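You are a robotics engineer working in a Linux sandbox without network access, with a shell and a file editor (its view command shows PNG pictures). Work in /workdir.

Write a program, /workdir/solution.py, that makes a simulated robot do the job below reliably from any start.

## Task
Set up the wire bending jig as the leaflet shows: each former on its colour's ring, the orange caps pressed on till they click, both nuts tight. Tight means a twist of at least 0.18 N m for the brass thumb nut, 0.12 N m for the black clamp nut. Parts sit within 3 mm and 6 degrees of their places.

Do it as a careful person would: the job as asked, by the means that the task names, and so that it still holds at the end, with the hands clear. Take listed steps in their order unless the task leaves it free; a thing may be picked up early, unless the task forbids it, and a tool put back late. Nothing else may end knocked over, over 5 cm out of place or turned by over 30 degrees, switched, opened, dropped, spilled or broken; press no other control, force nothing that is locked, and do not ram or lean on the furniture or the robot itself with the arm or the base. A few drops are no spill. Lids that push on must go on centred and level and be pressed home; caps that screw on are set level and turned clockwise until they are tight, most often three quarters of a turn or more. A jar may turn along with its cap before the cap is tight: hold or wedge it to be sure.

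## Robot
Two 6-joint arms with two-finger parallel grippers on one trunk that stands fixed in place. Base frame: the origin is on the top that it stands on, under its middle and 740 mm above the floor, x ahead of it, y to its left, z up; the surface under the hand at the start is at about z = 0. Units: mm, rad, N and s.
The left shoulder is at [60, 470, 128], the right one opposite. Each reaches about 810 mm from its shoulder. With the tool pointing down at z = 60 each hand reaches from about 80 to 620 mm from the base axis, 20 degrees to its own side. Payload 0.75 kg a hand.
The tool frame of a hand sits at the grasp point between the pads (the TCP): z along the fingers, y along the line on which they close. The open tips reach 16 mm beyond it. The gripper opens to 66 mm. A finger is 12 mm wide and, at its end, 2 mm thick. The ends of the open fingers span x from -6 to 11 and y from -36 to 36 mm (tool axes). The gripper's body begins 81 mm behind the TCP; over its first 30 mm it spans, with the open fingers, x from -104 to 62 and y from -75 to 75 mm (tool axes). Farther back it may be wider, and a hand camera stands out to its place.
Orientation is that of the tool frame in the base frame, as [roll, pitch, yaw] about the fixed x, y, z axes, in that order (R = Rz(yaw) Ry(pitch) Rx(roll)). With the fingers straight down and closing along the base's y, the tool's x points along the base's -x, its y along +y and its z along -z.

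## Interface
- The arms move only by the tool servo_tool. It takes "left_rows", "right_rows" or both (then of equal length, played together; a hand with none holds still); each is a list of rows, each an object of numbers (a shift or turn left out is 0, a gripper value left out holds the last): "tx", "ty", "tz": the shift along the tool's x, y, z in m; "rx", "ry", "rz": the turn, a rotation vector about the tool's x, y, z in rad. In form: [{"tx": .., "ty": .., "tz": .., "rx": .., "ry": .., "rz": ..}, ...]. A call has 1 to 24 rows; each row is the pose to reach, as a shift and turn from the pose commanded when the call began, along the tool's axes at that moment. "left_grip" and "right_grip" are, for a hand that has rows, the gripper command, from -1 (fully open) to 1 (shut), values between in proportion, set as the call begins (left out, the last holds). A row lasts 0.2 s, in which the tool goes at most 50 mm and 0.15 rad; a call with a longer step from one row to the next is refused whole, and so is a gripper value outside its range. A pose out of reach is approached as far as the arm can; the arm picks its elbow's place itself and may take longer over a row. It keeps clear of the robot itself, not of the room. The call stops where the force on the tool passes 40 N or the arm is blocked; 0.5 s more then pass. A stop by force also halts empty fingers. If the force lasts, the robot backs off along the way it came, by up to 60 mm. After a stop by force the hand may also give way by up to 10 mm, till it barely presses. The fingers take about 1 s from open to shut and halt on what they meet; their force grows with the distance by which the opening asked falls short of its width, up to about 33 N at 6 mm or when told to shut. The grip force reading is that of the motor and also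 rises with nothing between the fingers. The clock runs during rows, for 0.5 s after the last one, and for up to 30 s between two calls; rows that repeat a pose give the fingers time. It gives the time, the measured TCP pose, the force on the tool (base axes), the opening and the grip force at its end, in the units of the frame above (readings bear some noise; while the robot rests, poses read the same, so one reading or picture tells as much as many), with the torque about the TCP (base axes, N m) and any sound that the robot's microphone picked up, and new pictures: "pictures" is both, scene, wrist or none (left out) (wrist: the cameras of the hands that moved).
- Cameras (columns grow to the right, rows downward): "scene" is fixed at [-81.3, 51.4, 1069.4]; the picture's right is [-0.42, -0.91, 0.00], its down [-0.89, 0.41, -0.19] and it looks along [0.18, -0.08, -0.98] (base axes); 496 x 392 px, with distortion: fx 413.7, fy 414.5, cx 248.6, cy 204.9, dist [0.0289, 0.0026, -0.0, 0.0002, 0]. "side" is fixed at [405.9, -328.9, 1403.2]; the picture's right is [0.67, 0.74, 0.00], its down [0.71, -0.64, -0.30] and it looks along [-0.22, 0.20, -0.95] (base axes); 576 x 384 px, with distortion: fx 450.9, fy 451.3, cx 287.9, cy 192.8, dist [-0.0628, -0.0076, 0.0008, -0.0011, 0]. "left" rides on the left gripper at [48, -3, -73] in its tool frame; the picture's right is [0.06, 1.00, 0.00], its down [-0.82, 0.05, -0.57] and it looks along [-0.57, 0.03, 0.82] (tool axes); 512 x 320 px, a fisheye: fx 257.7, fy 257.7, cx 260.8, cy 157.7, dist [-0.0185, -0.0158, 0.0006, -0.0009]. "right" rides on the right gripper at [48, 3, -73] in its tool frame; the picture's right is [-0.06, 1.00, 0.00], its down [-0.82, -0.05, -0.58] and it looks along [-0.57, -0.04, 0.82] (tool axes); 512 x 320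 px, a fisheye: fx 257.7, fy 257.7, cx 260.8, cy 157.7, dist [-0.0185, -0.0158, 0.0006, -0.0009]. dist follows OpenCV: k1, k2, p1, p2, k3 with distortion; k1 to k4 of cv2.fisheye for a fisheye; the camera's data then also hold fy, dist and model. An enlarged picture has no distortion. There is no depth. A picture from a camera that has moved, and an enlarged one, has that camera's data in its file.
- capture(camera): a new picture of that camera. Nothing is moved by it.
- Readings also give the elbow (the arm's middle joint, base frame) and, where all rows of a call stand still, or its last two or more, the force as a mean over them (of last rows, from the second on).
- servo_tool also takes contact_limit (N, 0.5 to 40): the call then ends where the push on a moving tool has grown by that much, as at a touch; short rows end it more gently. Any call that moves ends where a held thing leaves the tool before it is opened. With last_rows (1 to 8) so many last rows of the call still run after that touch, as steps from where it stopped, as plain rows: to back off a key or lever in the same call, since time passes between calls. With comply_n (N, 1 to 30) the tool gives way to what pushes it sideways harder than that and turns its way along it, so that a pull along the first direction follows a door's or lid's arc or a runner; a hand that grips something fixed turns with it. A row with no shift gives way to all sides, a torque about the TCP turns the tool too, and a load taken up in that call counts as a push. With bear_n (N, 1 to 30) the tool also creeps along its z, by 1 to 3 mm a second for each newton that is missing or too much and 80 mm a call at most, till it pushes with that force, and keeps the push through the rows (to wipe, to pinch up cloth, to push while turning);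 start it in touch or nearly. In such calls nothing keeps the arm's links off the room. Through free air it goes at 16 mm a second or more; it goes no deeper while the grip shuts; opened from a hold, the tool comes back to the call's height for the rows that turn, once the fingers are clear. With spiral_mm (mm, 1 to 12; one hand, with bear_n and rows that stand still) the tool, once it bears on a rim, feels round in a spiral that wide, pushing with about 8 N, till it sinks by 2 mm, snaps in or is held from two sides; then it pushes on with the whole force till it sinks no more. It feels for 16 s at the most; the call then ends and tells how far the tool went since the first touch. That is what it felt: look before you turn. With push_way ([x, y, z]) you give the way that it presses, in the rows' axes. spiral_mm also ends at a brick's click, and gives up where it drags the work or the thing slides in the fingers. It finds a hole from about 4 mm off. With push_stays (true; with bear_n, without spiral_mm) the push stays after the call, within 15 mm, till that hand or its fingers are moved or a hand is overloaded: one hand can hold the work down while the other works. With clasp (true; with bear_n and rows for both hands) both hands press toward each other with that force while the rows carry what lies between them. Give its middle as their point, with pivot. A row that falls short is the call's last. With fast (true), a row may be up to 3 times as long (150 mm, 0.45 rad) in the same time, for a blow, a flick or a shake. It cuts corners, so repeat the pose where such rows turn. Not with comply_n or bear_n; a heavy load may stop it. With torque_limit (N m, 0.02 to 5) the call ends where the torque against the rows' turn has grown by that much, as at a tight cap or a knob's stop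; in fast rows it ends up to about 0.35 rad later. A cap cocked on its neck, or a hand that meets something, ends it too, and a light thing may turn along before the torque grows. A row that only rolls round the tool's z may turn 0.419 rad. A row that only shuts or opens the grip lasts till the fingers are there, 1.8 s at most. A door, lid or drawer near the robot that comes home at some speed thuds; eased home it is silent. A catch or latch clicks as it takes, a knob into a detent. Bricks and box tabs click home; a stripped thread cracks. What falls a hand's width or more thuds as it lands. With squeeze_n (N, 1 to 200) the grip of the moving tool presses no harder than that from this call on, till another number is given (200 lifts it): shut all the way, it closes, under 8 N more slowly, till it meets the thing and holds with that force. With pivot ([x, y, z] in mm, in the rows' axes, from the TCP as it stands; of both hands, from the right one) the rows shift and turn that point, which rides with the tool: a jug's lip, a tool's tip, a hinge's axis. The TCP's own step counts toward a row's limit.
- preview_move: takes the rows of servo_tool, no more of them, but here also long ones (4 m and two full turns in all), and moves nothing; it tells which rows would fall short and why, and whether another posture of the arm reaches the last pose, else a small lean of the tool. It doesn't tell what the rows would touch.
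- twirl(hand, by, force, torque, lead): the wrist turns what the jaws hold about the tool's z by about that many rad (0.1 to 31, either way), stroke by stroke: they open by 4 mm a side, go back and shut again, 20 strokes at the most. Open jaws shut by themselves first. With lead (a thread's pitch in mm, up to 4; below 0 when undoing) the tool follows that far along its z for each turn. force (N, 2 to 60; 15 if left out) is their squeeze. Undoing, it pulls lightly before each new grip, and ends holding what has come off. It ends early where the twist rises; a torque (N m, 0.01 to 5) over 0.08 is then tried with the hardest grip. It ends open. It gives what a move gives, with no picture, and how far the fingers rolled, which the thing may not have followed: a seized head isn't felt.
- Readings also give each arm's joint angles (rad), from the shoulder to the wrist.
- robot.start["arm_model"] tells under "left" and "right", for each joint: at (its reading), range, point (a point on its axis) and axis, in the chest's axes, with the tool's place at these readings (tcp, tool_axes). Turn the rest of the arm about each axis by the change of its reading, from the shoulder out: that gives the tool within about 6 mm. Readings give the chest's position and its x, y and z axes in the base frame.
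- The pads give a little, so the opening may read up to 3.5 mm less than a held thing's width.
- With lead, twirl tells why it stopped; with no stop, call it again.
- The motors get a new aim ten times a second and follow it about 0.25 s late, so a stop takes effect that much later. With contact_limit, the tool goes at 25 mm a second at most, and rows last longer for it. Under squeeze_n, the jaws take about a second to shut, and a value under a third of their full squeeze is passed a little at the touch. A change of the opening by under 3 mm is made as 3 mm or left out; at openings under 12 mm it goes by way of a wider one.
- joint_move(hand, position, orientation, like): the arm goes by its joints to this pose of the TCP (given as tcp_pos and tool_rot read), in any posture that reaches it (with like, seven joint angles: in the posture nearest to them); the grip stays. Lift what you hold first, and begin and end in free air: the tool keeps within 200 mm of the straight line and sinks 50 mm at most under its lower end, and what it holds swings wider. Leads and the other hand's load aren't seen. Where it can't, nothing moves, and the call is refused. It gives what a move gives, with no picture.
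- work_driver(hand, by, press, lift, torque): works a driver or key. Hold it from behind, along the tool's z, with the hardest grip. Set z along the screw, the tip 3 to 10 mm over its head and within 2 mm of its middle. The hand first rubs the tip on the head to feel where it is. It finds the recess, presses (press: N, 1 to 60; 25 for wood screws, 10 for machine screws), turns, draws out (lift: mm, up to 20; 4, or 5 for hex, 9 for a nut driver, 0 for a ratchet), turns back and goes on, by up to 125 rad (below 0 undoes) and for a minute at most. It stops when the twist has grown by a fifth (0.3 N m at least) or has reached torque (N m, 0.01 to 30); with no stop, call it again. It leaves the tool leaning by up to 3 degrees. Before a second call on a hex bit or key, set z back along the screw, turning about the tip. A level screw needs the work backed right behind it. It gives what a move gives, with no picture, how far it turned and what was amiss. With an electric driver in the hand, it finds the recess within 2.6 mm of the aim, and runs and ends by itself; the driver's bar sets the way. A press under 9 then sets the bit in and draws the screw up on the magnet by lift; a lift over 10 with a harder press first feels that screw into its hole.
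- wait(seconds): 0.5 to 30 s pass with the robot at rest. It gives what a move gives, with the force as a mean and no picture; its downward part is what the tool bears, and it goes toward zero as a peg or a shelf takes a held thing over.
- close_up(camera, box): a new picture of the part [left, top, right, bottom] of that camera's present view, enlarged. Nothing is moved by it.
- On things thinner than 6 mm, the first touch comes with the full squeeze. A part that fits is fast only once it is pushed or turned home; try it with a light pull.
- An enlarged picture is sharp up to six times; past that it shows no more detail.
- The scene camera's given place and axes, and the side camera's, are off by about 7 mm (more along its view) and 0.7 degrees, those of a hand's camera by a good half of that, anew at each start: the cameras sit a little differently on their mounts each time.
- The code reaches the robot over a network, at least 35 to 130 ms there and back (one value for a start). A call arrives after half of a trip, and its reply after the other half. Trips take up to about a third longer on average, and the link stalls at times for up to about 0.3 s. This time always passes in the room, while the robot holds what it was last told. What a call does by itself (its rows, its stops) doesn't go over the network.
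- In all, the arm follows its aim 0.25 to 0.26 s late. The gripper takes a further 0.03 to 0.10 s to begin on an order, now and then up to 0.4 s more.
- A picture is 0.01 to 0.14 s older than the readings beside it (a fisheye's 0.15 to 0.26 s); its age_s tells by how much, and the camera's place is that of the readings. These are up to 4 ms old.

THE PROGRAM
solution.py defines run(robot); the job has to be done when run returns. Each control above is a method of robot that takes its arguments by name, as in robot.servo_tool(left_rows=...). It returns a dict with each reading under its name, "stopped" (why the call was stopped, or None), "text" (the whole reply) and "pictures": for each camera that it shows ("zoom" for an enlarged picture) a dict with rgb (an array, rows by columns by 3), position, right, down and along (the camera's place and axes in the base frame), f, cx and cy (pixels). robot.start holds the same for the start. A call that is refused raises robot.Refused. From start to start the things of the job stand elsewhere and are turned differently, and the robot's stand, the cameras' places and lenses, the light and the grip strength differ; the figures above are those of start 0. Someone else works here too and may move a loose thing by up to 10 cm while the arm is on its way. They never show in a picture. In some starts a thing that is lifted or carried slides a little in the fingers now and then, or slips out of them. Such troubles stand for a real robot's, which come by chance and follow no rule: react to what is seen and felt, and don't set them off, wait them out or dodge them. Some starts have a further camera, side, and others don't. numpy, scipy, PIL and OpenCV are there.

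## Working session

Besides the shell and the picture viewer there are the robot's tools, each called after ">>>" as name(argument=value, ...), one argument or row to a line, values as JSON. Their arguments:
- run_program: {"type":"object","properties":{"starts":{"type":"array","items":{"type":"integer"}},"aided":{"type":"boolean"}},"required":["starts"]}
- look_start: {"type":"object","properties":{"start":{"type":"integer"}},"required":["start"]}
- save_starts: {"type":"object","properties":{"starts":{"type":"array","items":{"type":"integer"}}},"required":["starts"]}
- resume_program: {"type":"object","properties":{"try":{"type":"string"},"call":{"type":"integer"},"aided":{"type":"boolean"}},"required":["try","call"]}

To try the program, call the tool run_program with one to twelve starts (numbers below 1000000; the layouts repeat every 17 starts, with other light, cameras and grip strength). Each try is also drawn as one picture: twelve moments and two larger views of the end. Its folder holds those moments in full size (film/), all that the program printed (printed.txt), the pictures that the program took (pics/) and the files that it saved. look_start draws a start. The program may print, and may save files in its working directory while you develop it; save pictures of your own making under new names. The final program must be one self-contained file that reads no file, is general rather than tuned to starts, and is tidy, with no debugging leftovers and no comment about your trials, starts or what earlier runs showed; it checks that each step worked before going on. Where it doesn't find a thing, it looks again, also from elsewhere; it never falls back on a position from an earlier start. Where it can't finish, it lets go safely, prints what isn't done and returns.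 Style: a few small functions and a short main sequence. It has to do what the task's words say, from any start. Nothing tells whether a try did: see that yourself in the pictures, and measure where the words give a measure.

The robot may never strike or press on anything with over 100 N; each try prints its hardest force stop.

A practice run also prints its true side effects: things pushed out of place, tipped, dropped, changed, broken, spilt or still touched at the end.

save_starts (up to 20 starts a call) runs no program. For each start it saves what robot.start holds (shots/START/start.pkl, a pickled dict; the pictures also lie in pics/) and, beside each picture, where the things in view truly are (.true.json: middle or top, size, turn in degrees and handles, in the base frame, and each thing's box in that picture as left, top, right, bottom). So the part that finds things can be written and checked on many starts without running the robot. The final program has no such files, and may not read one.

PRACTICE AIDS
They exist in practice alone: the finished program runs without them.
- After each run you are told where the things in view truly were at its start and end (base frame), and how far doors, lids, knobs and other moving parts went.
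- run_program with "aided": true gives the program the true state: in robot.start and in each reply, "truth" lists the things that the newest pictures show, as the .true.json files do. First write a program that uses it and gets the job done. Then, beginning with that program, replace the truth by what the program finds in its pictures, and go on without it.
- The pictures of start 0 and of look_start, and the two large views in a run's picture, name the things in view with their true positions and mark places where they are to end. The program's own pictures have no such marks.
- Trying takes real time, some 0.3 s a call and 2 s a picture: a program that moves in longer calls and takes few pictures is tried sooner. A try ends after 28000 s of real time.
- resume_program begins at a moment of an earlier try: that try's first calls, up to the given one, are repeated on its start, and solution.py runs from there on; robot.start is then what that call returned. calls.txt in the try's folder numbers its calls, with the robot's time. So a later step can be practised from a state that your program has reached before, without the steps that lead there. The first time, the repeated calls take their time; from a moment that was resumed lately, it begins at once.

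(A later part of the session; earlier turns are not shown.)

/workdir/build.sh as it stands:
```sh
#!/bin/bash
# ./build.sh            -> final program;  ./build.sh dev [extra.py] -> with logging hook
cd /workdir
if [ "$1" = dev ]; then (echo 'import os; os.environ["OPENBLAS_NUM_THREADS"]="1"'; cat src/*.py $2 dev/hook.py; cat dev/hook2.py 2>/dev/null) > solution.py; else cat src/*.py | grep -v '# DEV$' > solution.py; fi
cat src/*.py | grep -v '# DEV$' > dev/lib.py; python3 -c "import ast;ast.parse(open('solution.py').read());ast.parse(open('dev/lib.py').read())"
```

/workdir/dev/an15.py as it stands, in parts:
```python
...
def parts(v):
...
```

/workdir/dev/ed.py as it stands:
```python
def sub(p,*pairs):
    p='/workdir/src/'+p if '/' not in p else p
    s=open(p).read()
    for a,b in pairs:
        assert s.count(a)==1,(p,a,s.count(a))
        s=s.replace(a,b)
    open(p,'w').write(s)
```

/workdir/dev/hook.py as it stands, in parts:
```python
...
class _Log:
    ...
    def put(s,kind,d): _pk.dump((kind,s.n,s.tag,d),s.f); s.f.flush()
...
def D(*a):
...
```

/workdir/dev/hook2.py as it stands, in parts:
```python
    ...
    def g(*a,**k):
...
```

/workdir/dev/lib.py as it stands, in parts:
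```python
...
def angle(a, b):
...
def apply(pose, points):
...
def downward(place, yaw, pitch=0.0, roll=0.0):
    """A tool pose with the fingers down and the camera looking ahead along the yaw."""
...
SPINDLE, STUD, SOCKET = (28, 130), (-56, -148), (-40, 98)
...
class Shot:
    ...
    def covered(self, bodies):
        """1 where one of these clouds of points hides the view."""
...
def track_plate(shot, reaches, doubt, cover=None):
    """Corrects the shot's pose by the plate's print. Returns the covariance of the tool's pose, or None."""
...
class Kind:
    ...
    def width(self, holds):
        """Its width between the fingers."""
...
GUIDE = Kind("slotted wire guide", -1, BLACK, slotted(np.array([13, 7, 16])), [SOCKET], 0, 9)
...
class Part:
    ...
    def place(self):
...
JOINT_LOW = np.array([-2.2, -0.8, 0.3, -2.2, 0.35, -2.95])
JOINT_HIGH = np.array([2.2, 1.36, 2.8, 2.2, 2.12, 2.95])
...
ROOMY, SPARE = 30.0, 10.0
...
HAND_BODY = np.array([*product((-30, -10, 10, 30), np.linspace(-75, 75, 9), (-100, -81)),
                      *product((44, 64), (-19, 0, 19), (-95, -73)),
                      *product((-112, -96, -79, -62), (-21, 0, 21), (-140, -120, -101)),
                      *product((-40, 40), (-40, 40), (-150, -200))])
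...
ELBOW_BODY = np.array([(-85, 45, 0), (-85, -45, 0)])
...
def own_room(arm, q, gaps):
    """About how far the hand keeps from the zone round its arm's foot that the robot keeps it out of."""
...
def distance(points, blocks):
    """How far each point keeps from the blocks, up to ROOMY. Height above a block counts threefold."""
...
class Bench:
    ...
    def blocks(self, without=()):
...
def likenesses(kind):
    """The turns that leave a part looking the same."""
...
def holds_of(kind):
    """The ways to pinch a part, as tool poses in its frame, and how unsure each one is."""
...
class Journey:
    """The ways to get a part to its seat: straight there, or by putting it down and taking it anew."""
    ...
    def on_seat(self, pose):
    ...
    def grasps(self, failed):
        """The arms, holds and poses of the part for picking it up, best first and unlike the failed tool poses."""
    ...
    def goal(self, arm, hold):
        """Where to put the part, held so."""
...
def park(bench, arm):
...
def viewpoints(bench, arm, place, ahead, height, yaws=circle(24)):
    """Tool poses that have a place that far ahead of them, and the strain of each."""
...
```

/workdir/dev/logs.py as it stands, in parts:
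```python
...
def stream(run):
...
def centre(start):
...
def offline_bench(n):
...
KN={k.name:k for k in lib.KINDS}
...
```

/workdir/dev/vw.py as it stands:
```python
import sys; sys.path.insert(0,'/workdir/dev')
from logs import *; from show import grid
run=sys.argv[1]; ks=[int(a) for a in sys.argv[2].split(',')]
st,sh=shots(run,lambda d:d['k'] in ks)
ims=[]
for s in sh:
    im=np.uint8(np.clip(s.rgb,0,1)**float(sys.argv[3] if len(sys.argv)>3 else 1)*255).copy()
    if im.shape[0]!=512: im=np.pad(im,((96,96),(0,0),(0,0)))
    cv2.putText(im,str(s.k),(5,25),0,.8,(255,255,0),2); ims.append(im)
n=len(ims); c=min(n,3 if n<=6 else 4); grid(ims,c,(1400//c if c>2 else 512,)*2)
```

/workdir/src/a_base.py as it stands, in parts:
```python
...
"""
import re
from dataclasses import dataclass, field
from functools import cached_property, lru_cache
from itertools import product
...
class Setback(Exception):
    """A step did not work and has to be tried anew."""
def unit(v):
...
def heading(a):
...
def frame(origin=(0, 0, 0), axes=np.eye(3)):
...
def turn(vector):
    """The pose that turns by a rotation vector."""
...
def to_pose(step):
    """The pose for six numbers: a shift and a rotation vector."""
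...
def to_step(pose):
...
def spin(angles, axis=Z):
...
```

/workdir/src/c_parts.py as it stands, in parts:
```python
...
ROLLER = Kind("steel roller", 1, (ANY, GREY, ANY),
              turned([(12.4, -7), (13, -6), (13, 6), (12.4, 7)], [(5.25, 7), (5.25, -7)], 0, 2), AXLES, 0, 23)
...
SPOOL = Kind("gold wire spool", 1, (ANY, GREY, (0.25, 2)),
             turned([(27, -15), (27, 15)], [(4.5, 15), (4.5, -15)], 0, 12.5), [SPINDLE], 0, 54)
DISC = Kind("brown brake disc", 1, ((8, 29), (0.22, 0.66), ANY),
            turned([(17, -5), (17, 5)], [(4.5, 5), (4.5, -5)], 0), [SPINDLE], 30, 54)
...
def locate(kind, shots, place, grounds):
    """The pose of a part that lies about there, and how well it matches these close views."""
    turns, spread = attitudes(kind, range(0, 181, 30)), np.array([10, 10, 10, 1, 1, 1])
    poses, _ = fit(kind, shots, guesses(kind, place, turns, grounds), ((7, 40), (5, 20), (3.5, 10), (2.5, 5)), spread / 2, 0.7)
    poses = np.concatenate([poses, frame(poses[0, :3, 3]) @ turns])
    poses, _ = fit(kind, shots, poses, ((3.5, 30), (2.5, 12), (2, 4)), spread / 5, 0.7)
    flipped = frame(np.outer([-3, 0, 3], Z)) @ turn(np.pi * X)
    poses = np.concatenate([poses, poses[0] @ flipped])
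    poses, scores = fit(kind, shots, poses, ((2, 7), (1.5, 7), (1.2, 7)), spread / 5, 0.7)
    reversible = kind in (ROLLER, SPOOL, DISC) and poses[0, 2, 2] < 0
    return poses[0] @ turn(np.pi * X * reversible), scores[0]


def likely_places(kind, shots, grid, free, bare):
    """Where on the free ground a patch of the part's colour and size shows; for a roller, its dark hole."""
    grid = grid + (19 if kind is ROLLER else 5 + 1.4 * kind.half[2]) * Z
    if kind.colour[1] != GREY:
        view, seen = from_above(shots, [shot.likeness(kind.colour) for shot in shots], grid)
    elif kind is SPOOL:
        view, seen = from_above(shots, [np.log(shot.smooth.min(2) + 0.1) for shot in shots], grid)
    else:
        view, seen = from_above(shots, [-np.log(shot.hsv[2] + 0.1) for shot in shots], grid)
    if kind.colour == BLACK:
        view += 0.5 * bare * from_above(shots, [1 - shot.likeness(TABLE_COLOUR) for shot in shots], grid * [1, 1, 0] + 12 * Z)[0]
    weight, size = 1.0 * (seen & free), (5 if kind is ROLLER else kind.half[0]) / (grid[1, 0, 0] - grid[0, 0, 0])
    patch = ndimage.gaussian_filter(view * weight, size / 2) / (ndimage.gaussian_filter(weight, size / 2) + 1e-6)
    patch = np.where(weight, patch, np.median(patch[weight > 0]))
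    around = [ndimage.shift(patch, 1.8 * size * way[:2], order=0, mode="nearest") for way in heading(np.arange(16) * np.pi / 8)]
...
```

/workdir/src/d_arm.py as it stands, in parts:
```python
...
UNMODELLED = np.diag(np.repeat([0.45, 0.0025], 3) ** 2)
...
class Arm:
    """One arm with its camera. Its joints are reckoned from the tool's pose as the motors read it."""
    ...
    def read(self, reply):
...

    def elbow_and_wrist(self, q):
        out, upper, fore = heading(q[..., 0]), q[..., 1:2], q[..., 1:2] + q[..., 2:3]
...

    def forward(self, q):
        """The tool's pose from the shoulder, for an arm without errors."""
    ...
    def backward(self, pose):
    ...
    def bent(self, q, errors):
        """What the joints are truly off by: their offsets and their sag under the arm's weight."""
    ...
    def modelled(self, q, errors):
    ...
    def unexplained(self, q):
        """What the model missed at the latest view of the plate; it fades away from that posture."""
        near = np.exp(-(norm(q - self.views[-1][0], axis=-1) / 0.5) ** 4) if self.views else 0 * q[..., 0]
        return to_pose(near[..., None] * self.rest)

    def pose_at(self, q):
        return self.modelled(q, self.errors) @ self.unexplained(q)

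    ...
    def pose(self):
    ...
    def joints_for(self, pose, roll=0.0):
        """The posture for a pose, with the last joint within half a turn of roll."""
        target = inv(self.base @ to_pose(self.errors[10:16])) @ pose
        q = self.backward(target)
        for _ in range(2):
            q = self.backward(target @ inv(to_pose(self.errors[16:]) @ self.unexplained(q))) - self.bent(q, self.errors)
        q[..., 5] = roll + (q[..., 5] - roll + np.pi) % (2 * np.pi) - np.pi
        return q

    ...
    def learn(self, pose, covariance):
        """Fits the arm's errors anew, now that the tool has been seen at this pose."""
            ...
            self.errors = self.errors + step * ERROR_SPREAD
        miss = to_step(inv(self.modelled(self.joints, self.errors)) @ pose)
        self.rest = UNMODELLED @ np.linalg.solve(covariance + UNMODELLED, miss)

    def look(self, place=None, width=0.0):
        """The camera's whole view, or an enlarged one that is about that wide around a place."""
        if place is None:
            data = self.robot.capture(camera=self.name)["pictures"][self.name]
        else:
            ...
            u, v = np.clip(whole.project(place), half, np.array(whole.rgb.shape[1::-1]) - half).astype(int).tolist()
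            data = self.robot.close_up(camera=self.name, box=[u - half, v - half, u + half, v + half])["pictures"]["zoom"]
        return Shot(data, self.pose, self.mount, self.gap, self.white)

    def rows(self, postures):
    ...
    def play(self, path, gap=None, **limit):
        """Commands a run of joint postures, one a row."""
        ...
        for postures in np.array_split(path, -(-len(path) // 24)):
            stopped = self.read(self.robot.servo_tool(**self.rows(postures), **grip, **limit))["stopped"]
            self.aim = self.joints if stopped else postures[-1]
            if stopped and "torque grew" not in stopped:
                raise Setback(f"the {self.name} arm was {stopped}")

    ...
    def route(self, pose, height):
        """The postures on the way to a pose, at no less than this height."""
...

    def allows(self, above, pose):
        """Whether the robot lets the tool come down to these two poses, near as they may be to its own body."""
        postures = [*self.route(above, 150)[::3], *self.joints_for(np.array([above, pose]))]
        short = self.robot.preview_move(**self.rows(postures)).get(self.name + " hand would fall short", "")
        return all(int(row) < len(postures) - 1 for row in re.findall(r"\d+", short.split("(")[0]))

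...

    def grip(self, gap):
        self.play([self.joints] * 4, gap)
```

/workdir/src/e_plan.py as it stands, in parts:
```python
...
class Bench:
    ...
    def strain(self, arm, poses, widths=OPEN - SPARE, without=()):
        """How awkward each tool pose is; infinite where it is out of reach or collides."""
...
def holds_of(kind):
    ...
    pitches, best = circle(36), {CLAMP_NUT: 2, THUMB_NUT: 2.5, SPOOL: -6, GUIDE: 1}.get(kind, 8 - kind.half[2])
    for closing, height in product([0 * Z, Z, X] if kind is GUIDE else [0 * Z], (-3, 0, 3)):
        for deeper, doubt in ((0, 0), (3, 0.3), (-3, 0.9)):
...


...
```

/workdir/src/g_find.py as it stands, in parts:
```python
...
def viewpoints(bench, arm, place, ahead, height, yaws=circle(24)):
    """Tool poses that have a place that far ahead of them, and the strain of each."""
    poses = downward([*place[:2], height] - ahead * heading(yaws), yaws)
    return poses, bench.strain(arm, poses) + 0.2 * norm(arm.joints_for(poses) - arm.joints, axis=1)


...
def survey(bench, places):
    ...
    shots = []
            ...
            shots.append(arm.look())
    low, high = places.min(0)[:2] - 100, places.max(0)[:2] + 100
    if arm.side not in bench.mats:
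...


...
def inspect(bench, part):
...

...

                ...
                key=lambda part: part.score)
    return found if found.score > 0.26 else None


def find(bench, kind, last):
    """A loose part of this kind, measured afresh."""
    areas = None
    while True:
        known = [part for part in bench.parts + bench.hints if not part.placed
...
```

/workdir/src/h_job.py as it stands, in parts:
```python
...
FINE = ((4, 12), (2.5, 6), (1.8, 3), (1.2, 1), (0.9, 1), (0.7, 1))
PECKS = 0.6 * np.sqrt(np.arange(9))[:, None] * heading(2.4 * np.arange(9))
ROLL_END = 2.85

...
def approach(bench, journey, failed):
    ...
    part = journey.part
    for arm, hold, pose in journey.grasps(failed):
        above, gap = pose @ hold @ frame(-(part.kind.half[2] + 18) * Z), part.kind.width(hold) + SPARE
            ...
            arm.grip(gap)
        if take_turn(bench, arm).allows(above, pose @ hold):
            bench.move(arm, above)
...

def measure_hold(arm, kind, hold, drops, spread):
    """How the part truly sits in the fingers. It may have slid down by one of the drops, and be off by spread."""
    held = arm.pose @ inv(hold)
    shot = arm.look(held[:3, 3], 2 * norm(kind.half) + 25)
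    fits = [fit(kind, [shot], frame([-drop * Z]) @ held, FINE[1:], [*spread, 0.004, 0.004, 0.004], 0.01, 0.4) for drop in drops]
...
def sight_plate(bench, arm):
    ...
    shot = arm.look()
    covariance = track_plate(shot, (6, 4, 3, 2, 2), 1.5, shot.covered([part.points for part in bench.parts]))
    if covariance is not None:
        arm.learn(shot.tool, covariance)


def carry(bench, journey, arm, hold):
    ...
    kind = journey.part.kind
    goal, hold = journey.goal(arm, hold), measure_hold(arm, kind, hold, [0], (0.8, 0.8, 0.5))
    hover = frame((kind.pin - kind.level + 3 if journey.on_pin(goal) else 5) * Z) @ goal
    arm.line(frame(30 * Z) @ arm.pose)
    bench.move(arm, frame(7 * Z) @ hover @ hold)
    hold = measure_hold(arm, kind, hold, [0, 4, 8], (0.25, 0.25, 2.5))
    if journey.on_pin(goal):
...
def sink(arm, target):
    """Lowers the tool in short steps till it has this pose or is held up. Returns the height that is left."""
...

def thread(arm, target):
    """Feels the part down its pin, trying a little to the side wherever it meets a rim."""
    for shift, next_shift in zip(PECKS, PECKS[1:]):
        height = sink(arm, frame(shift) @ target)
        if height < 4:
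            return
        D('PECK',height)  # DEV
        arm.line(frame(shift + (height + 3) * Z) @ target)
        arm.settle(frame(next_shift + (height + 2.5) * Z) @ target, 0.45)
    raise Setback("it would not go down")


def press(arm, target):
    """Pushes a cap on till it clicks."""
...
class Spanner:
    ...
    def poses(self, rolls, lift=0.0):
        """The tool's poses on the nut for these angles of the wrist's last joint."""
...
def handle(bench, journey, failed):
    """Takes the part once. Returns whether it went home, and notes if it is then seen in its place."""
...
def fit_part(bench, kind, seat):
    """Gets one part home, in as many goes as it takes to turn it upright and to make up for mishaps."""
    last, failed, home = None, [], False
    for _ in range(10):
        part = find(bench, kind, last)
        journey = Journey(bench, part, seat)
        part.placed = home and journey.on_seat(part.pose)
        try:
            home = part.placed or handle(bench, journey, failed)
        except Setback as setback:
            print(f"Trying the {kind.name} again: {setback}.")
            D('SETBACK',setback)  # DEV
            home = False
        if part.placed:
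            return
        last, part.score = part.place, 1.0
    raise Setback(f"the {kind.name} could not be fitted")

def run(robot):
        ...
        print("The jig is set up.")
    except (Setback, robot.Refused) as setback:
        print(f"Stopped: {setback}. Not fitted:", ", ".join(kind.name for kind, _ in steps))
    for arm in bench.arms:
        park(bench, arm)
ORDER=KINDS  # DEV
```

```bash
cd /workdir && python3 - <<'E'
import sys; sys.path.insert(0,'dev')
from ed import sub
sub('d_arm.py',
('''    def elbow_and_wrist(self, q):''','''    def ask(self, control, **arguments):
        try:
            return getattr(self.robot, control)(**arguments)
        except self.robot.Refused as refusal:
            raise Setback(f"the robot refused a call ({refusal})") from None

    def elbow_and_wrist(self, q):'''),
('''np.exp(-(norm(q - self.views[-1][0], axis=-1) / 0.5) ** 4) if self.views''','''np.exp(-(norm((q - self.views[-1][0])[..., :5], axis=-1) / 0.5) ** 4) if self.views'''),
('return self.modelled(q, self.errors) @ self.unexplained(q)','return self.unexplained(q) @ self.modelled(q, self.errors)'),
('''        target = inv(self.base @ to_pose(self.errors[10:16])) @ pose
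        q = self.backward(target)
        for _ in range(2):
            q = self.backward(target @ inv(to_pose(self.errors[16:]) @ self.unexplained(q))) - self.bent(q, self.errors)
''','''        base, target = self.base @ to_pose(self.errors[10:16]), pose @ inv(to_pose(self.errors[16:]))
        q = self.backward(inv(base) @ target)
        for _ in range(2):
            q = self.backward(inv(self.unexplained(q) @ base) @ target) - self.bent(q, self.errors)
'''),
('''        miss = to_step(inv(self.modelled(self.joints, self.errors)) @ pose)
        self.rest = UNMODELLED @ np.linalg.solve(covariance + UNMODELLED, miss)
''','''        model = self.modelled(self.joints, self.errors)
        miss = UNMODELLED @ np.linalg.solve(covariance + UNMODELLED, to_step(inv(model) @ pose))
        self.rest = to_step(model @ to_pose(miss) @ inv(model))
'''),
('self.robot.capture(camera=self.name)','self.ask("capture", camera=self.name)'),
('self.robot.close_up(camera','self.ask("close_up", camera'),
('self.robot.servo_tool(**self.rows(postures), **grip','self.ask("servo_tool", **self.rows(postures), **grip'),
('self.robot.preview_move(**','self.ask("preview_move", **'),
('''    def allows(self, above, pose):
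        """Whether the robot lets the tool come down to these two poses, near as they may be to its own body."""
        postures = [*self.route(above, 150)[::3], *self.joints_for(np.array([above, pose]))]
''','''    def allows(self, above, pose, margin):
        """Whether the robot lets the tool come down to these two poses, and by the margin nearer to its own body."""
        nearer = frame(margin * unit((self.foot - pose[:3, 3]) * [1, 1, 0]))
        postures = [*self.route(above, 150)[::3], *self.joints_for(nearer @ [above, pose])]
'''),
('''    def grip(self, gap):''','''    def seek(self):
        """Bears down and feels round in a spiral. A stop at a touch leaves the aim where the tool is."""
        down = -self.pose[2, :3]
        self.play([self.aim] * 4, bear_n=6, spiral_mm=3, push_way=down.tolist())
        if not self.reply["stopped"]:
            self.play([self.backward(self.forward(self.aim) @ frame(6 * down))], contact_limit=0.5)

    def grip(self, gap):'''),
('''            if stopped and "torque grew" not in stopped:''','''            if stopped and (not limit or "left the tool" in stopped):'''),
)
sub('c_parts.py',('np.median(patch[weight > 0]))','np.median(patch[weight == weight.max()]))'),
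('''    reversible = kind in (ROLLER, SPOOL, DISC) and poses[0, 2, 2] < 0
    return poses[0] @ turn(np.pi * X * reversible), scores[0]
''','''    up = poses[0, 2, :3]
    levelling = turn(np.cross(up[2] * Z, up) * (abs(up[2]) > 0.993))
    return poses[0] @ levelling @ spin(np.pi * (kind in (ROLLER, SPOOL, DISC) and up[2] < 0), X), scores[0]
'''))
sub('g_find.py',('''    low, high = places.min(0)[:2] - 100''','''    if not shots:
        return
    low, high = places.min(0)[:2] - 100'''),
('''    return found if found.score > 0.26 else None''','''    if part.inspected and found.pose[:2, 2] @ part.pose[:2, 2] < -0.8:
        found.pose = found.pose @ spin(np.pi, X)
    return found if found.score > 0.26 else None'''))
s=open('src/h_job.py').read()
a=s.index('def thread'); b=s.index('def press')
s=s[:a]+'''def thread(arm, target):
    """Lowers the part onto its pin, feeling for the way in wherever it meets a rim."""
    for _ in range(4):
        if sink(arm, target) < 3.5:
            return
        D('SEEK',arm.miss(target))  # DEV
        arm.seek()
        D('  sought',arm.miss(target))  # DEV
    raise Setback("it would not go down")


'''+s[b:]
open('src/h_job.py','w').write(s)
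sub('h_job.py',('''PECKS = 0.6 * np.sqrt(np.arange(9))[:, None] * heading(2.4 * np.arange(9))
''',''),
('    for arm, hold, pose in journey.grasps(failed):','    for margin, (arm, hold, pose) in product((3, 0), journey.grasps(failed)):'),
('allows(above, pose @ hold)','allows(above, pose @ hold, margin)'),
('''    goal, hold = journey.goal(arm, hold), measure_hold(arm, kind, hold, [0], (0.8, 0.8, 0.5))
''','''    goal, held = journey.goal(arm, hold), frame(journey.part.place, (arm.pose @ inv(hold))[:3, :3])
    hold = measure_hold(arm, kind, held, [0], (0.8, 0.8, 0.3))
'''),
('hold = measure_hold(arm, kind, hold, [0, 4, 8]','hold = measure_hold(arm, kind, arm.pose @ inv(hold), [0, 4, 8]'),
('''def measure_hold(arm, kind, hold, drops, spread):''','''def measure_hold(arm, kind, held, drops, spread):'''),
('''    held = arm.pose @ inv(hold)
    shot = arm.look(held''','''    shot = arm.look(held'''),
('''    covariance = track_plate(shot, (6, 4, 3, 2, 2), 1.5, shot.covered([part.points for part in bench.parts]))
    if covariance is not None:
        arm.learn(shot.tool, covariance)
''','''    for reaches, doubt in (((6, 4, 3, 2, 2), 1.5), ((20, 12, 8, 6, 4, 3, 2, 2), 5)):
        covariance = track_plate(shot, reaches, doubt, shot.covered([part.points for part in bench.parts]))
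        if covariance is not None:
            return arm.learn(shot.tool, covariance)
'''),
('''        part = find(bench, kind, last)
        journey = Journey(bench, part, seat)
        part.placed = home and journey.on_seat(part.pose)
        try:
            home = part.placed or handle(bench, journey, failed)
        except Setback as setback:
            print(f"Trying the {kind.name} again: {setback}.")
            D('SETBACK',setback)  # DEV
            home = False
        if part.placed:
            return
        last, part.score = part.place, 1.0
''','''        try:
            part = find(bench, kind)
            journey, part.score = Journey(bench, part, seat), 1.0
            part.placed = home and journey.on_seat(part.pose)
            home = part.placed or handle(bench, journey, failed)
            if part.placed:
                return
        except Setback as setback:
            print(f"Trying the {kind.name} again: {setback}.")
            D('SETBACK',setback)  # DEV
            home = False
'''),('last, failed, home = None, [], False','failed, home = [], False'),
('''    except (Setback, robot.Refused) as setback:''','''    except Setback as setback:'''),
('''    for arm in bench.arms:
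        park(bench, arm)
''','''    for arm in bench.arms:
        with suppress(Setback):
            park(bench, arm)
'''))
sub('g_find.py',('def find(bench, kind, last):','def find(bench, kind):'),('    areas = None\n','    areas = last = None\n'))
sub('a_base.py',('import re\n','import re\nfrom contextlib import suppress\n'))
E
cat >> dev/hook2.py <<'E'
_play=Arm.play
def _pl(self,path,gap=None,**k):
    q,a=self.joints,self.aim
    try: _play(self,path,gap,**k)
    finally: LOG.put('play',(self.name,q,a,np.array(path)[-4:],len(path),self.joints,gap,k,self.gap))
Arm.play=_pl
_fp=fit_part
def fit_part(bench,kind,seat):
    try: _fp(bench,kind,seat)
    except Setback as e: print('GIVEN UP',e); D('GIVEN UP',e)
E
./build.sh dev; sed -n 1,40p dev/t14.py
```

```text
from t12 import *
fits=pickle.load(open('fits.pkl','rb')); name=ROLLER.name; sets=[]
for n in SET:
    st,sh=sset(n,lambda d:d['tag']==name)
    for a,b in list(zip(sh[::2],sh[1::2]))[:1]:
        x=[x for x in fits if x[0]==n and x[1]==a.k][0]
        if not x[7]: sets.append([[a,b],frame(a.place,x[3][:3,:3]) if x[6] else frame(a.place),.3 if x[6] else .005])
f=lambda r,h,t,c,o,g:turned([(t,-h),(r,c-h),(r,h-c),(t,h)],[(o,h),(o,-h)],0,g)
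refine(ROLLER,f,[13,7,12.3,1.1,5.3,2],sets,[.5,.02,.5,.02,.3,.5])
```

```bash
cd /workdir && cat > dev/p11.py <<'E'
import sys,time; sys.path.insert(0,'/workdir/dev')
from logs import *; from lib import *
np.set_printoptions(precision=2,suppress=True,linewidth=200)
st,S,b=offline_bench(11)
for a in b.arms: a.rest=np.zeros(6)
L=[d for kind,n,tag,d in stream('015_start11') if kind=='located' and d[2]==GUIDE.name]
for d in L: print(d[0],d[5][0][:3,3],d[5][0][:3,2],d[5][0][:3,0],round(d[5][1],2))
pose=max(L,key=lambda d:d[5][1])[5][0]
C=centre(st)
for t in st['truth']:
    if t['name'] in KN and 'former' in t['name']: b.parts.append(Part(KN[t['name']],frame(t['centre']-C)))
    if 'guide' in t['name'] or 'former' in t['name']: print(t['name'],t['centre']-C,t.get('tilt'))
p=Part(GUIDE,pose); b.parts.append(p); a=b.arms[1]; print('foot',a.foot,'mat',b.mats[-1][0][:3,3])
H,dd=holds_of(GUIDE); T=((pose@likenesses(GUIDE))[:,None]@H).reshape(-1,4,4); W=np.tile(GUIDE.width(H),2)
lean=angle(T[:,:3,2],-Z); m=lean<1; T,W,lean=T[m],W[m],lean[m]; q=a.joints_for(T)
room=b.room(a,T,W,[p]); own=own_room(a,q,W+SPARE); play=np.minimum(q-JOINT_LOW,JOINT_HIGH-q)
sc=np.minimum(np.minimum(room*4,own+15),play.min(1)*100)
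for i in np.argsort(-sc)[:14]: print(W[i],T[i,:3,2],'room',room[i].round(1),'own',own[i].round(1),q[i])
t=time.time(); g=Journey(b,p,SOCKET).grasps([]); print(len(g),time.time()-t)
E
OPENBLAS_NUM_THREADS=1 python3 dev/p11.py; cd dev; python3 vw.py 015_start11 $(python3 -c "
import sys; sys.path.insert(0,'/workdir/dev')
from logs import *
k=[d[0] for kind,n,tag,d in stream('015_start11') if kind=='located' and 'guide' in d[2]][-1]; print(f'{k-1},{k}')")
```

```text
33 [ 125.04 -338.85   16.14] [-0.21 -0.72  0.66] [0.37 0.57 0.74] 0.16
40 [ -49.34 -440.22    6.71] [-0.25 -0.97  0.  ] [ 0.97 -0.25  0.01] 0.38
42 [ -49.39 -440.37    6.49] [-0.24 -0.97  0.  ] [ 0.97 -0.24  0.01] 0.38
44 [ -49.91 -440.05    5.76] [-0.25 -0.97 -0.  ] [ 0.97 -0.25  0.01] 0.36
46 [ -49.77 -440.45    6.31] [-0.25 -0.97 -0.  ] [ 0.97 -0.25  0.01] 0.38
48 [ -49.61 -440.11    6.  ] [-0.24 -0.97 -0.  ] [-0.97  0.24 -0.01] 0.37
50 [ -52.47 -439.03    9.94] [-0.47 -0.3  -0.83] [ 0.88 -0.12 -0.45] 0.26
52 [ 123.07 -356.89   20.56] [-0.21  0.9  -0.39] [-0.43 -0.45 -0.78] 0.07
54 [  62.92 -178.97   11.63] [1. 0. 0.] [ 0.    0.49 -0.87] 0.14
56 [ -60.21 -178.1    34.33] [ 0.94 -0.02  0.33] [ 0.33  0.07 -0.94] 0.14
61 [ -49.01 -440.65    6.82] [-0.24 -0.97  0.  ] [ 0.97 -0.24  0.02] 0.37
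63 [ -49.82 -440.29    5.96] [-0.24 -0.97  0.  ] [ 0.97 -0.24  0.01] 0.37
65 [ -53.68 -438.72    8.48] [-0.46 -0.31 -0.83] [-0.88  0.1   0.46] 0.27
67 [ -53.52 -439.18    9.32] [-0.45 -0.29 -0.85] [-0.89  0.06  0.45] 0.27
69 [ -52.17 -439.72   10.67] [-0.45 -0.29 -0.85] [-0.89  0.12  0.44] 0.27
74 [ -49.32 -440.67    6.85] [-0.24 -0.97  0.  ] [-0.97  0.24 -0.02] 0.4
red former [  90. -248.   20.] 0
yellow former [  40. -431.   10.] 0
green former [ 148. -391.   10.] 0
blue former [ 143. -286.   10.] 0
purple former [ 115. -192.   10.] 0
slotted wire guide [ -49. -442.    7.] 90
foot [-166.17 -462.42  126.54] mat [  40. -308.    0.]
32.0 [-0.61  0.15 -0.78] room 6.2 own 7.6 [-0.03  0.26  2.29  0.15  1.26 -3.  ]
32.0 [-0.61  0.15 -0.78] room 6.2 own 7.6 [-0.03  0.26  2.29  0.15  1.26 -3.  ]
32.0 [-0.61  0.15 -0.78] room 0.3 own 6.5 [-0.03  0.26  2.29  0.15  1.24 -3.  ]
32.0 [-0.61  0.15 -0.78] room 0.3 own 6.5 [-0.03  0.26  2.29  0.15  1.24 -3.  ]
32.0 [-0.61  0.15 -0.78] room 1.6 own 5.6 [-0.03  0.26  2.3   0.15  1.23 -3.01]
32.0 [-0.61  0.15 -0.78] room 1.6 own 5.6 [-0.03  0.26  2.3   0.15  1.23 -3.01]
32.0 [-0.61  0.15 -0.78] room 6.1 own 6.9 [-0.05  0.25  2.29  0.14  1.26 -3.01]
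32.0 [-0.61  0.15 -0.78] room 6.1 own 6.9 [-0.05  0.25  2.29  0.14  1.26 -3.01]
32.0 [-0.61  0.15 -0.78] room 0.2 own 5.8 [-0.04  0.26  2.3   0.14  1.25 -3.01]
32.0 [-0.61  0.15 -0.78] room 0.2 own 5.8 [-0.04  0.26  2.3   0.14  1.25 -3.01]
32.0 [-0.61  0.15 -0.78] room 1.6 own 4.8 [-0.04  0.26  2.3   0.15  1.23 -3.01]
32.0 [-0.61  0.15 -0.78] room 1.6 own 4.8 [-0.04  0.26  2.3   0.15  1.23 -3.01]
32.0 [-0.61  0.15 -0.78] room 5.4 own 6.2 [-0.06  0.25  2.29  0.14  1.26 -3.02]
32.0 [-0.61  0.15 -0.78] room 5.4 own 6.2 [-0.06  0.25  2.29  0.14  1.26 -3.02]
0 8.1993248462677
```

View /workdir/dev/v.png

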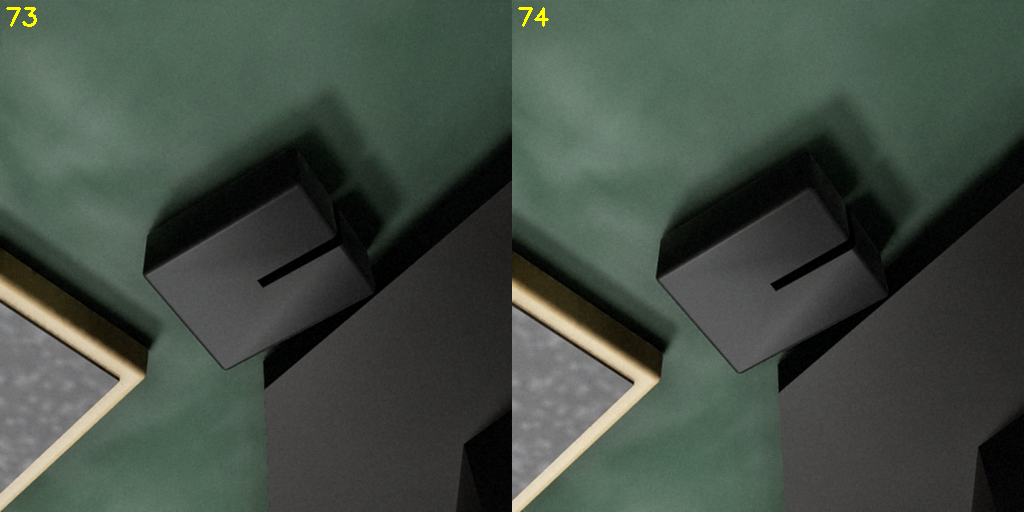

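```bash
cd /workdir && cat >> dev/p11.py <<'E'
print(st['arm_model']['right']['range'])
m=(play.min(1)>0); sc=np.minimum(room*4,own+15)-999*~m
for i in np.argsort(-sc)[:16:2]: print(W[i],T[i,:3,2],'room',room[i].round(1),'own',own[i].round(1),q[i])
i=np.argmax(-abs(q[:,5]-.14)-abs(lean-.68)); print(q[i],room[i],own[i])
el=frame(a.elbow_and_wrist(q[i])[0])@spin(q[i,0]); print(distance(apply(T[i],HAND_BODY),b.blocks([p])).min(),apply(a.base@el,ELBOW_BODY))
P,s=viewpoints(b,a,p.place,45,80); print(s)
E
sed -i 's/^for i in np.argsort(-sc)\[:14\].*//; s/^for d in L: print.*//; s/^t=time.*//; s/^    if .guide. in t.*//' dev/p11.py; OPENBLAS_NUM_THREADS=1 python3 dev/p11.py
```

```text
foot [-166.17 -462.42  126.54] mat [  40. -308.    0.]
[[-3.05433, 3.05433], [-1.81514, 1.22173], [0.0, 0.0], [0.03491, 3.10669], [-3.05433, 3.05433], [-1.8326, 2.19911], [-3.05433, 3.05433]]
25.4 [-0.14 -0.63 -0.76] room -2.5 own -14.5 [ 0.82  0.23  2.38 -0.34  1.19 -0.24]
25.4 [-0.11 -0.49 -0.86] room -2.6 own -21.7 [ 0.73  0.03  2.47 -0.32  1.1   2.78]
25.4 [-0.14 -0.63 -0.76] room -3.3 own -16.7 [ 0.81  0.22  2.39 -0.35  1.18 -0.25]
25.4 [-0.11 -0.49 -0.86] room -3.3 own -23.8 [ 0.72  0.02  2.47 -0.32  1.1   2.77]
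25.4 [-0.14 -0.63 -0.76] room -3.3 own -17.4 [ 0.8   0.19  2.41 -0.35  1.18  2.89]
25.4 [-0.11 -0.49 -0.86] room -3.4 own -21.0 [ 0.74  0.07  2.45 -0.32  1.08 -0.34]
25.4 [-0.14 -0.63 -0.76] room -3.8 own -16.6 [ 0.81  0.24  2.39 -0.35  1.16 -0.24]
25.4 [-0.14 -0.63 -0.76] room -4.0 own -20.5 [ 0.79  0.18  2.42 -0.36  1.19  2.88]
[-1.09  0.24  2.61  0.64  1.09  0.2 ] -46.10255157992388 -73.2517731632321
-36.10255157992388 [[-136.01 -432.45  425.18]
 [-215.7  -474.27  425.18]]
[  inf   inf   inf   inf   inf   inf   inf   inf   inf 14.61   inf   inf   inf   inf   inf   inf   inf   inf   inf   inf   inf   inf   inf   inf]
```

```bash
cd /workdir && python3 - <<'E'
import sys; sys.path.insert(0,'dev')
from ed import sub
sub('e_plan.py',('[0 * Z, Z, X] if','[0 * Z, Z, X, -X] if'))
sub('g_find.py',('''    """Tool poses that have a place that far ahead of them, and the strain of each."""
    poses = downward([*place[:2], height] - ahead * heading(yaws), yaws)
''','''    """Tool poses, upright or leaning outward, that have a place that far ahead of them, and the strain of each."""
    upright = downward([*place[:2], height] - ahead * heading(yaws), yaws)
    outward = frame(place) @ spin(0.5, unit(np.cross(Z, place - arm.foot))) @ frame(-place)
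    poses = np.concatenate([upright, outward @ upright])
'''))
E
./build.sh dev; cat >> dev/p11.py <<'E'
t=time.time(); j=Journey(b,p,SOCKET); g=j.grasps([]); print(len(g),time.time()-t)
for a,h,ps in g[:3]: print(a.joints_for(ps@h),b.strain(a,(ps@h)[None],GUIDE.width(h),[p]),j.goal(a,h)[:3,2:].T.ravel())
E
OPENBLAS_NUM_THREADS=1 python3 dev/p11.py | tail -7
```

```text
 [-168.96 -509.98  420.87]]
[  inf   inf   inf   inf   inf   inf   inf   inf   inf 14.61   inf   inf   inf   inf   inf   inf   inf   inf   inf   inf   inf   inf   inf   inf  5.76  3.7   5.99  7.43  6.21  3.63  2.02  1.17  0.84
  0.75  0.79  1.04   inf   inf  2.19  1.74  1.58  1.55  1.66  2.13  3.28  5.44  8.07  8.23]
60 11.910005569458008
[-0.06  0.29  2.27  0.14  1.25  0.12] [2.62] [   0.   -1.    0.   75. -340.   17.]
[-0.06  0.29  2.27  0.14  1.25  0.12] [2.62] [   0.   -1.    0.   75. -340.   17.]
[-0.03  0.14  2.35  0.13  1.14  0.15] [3.5] [   0.   -1.    0.   75. -340.   17.]
```

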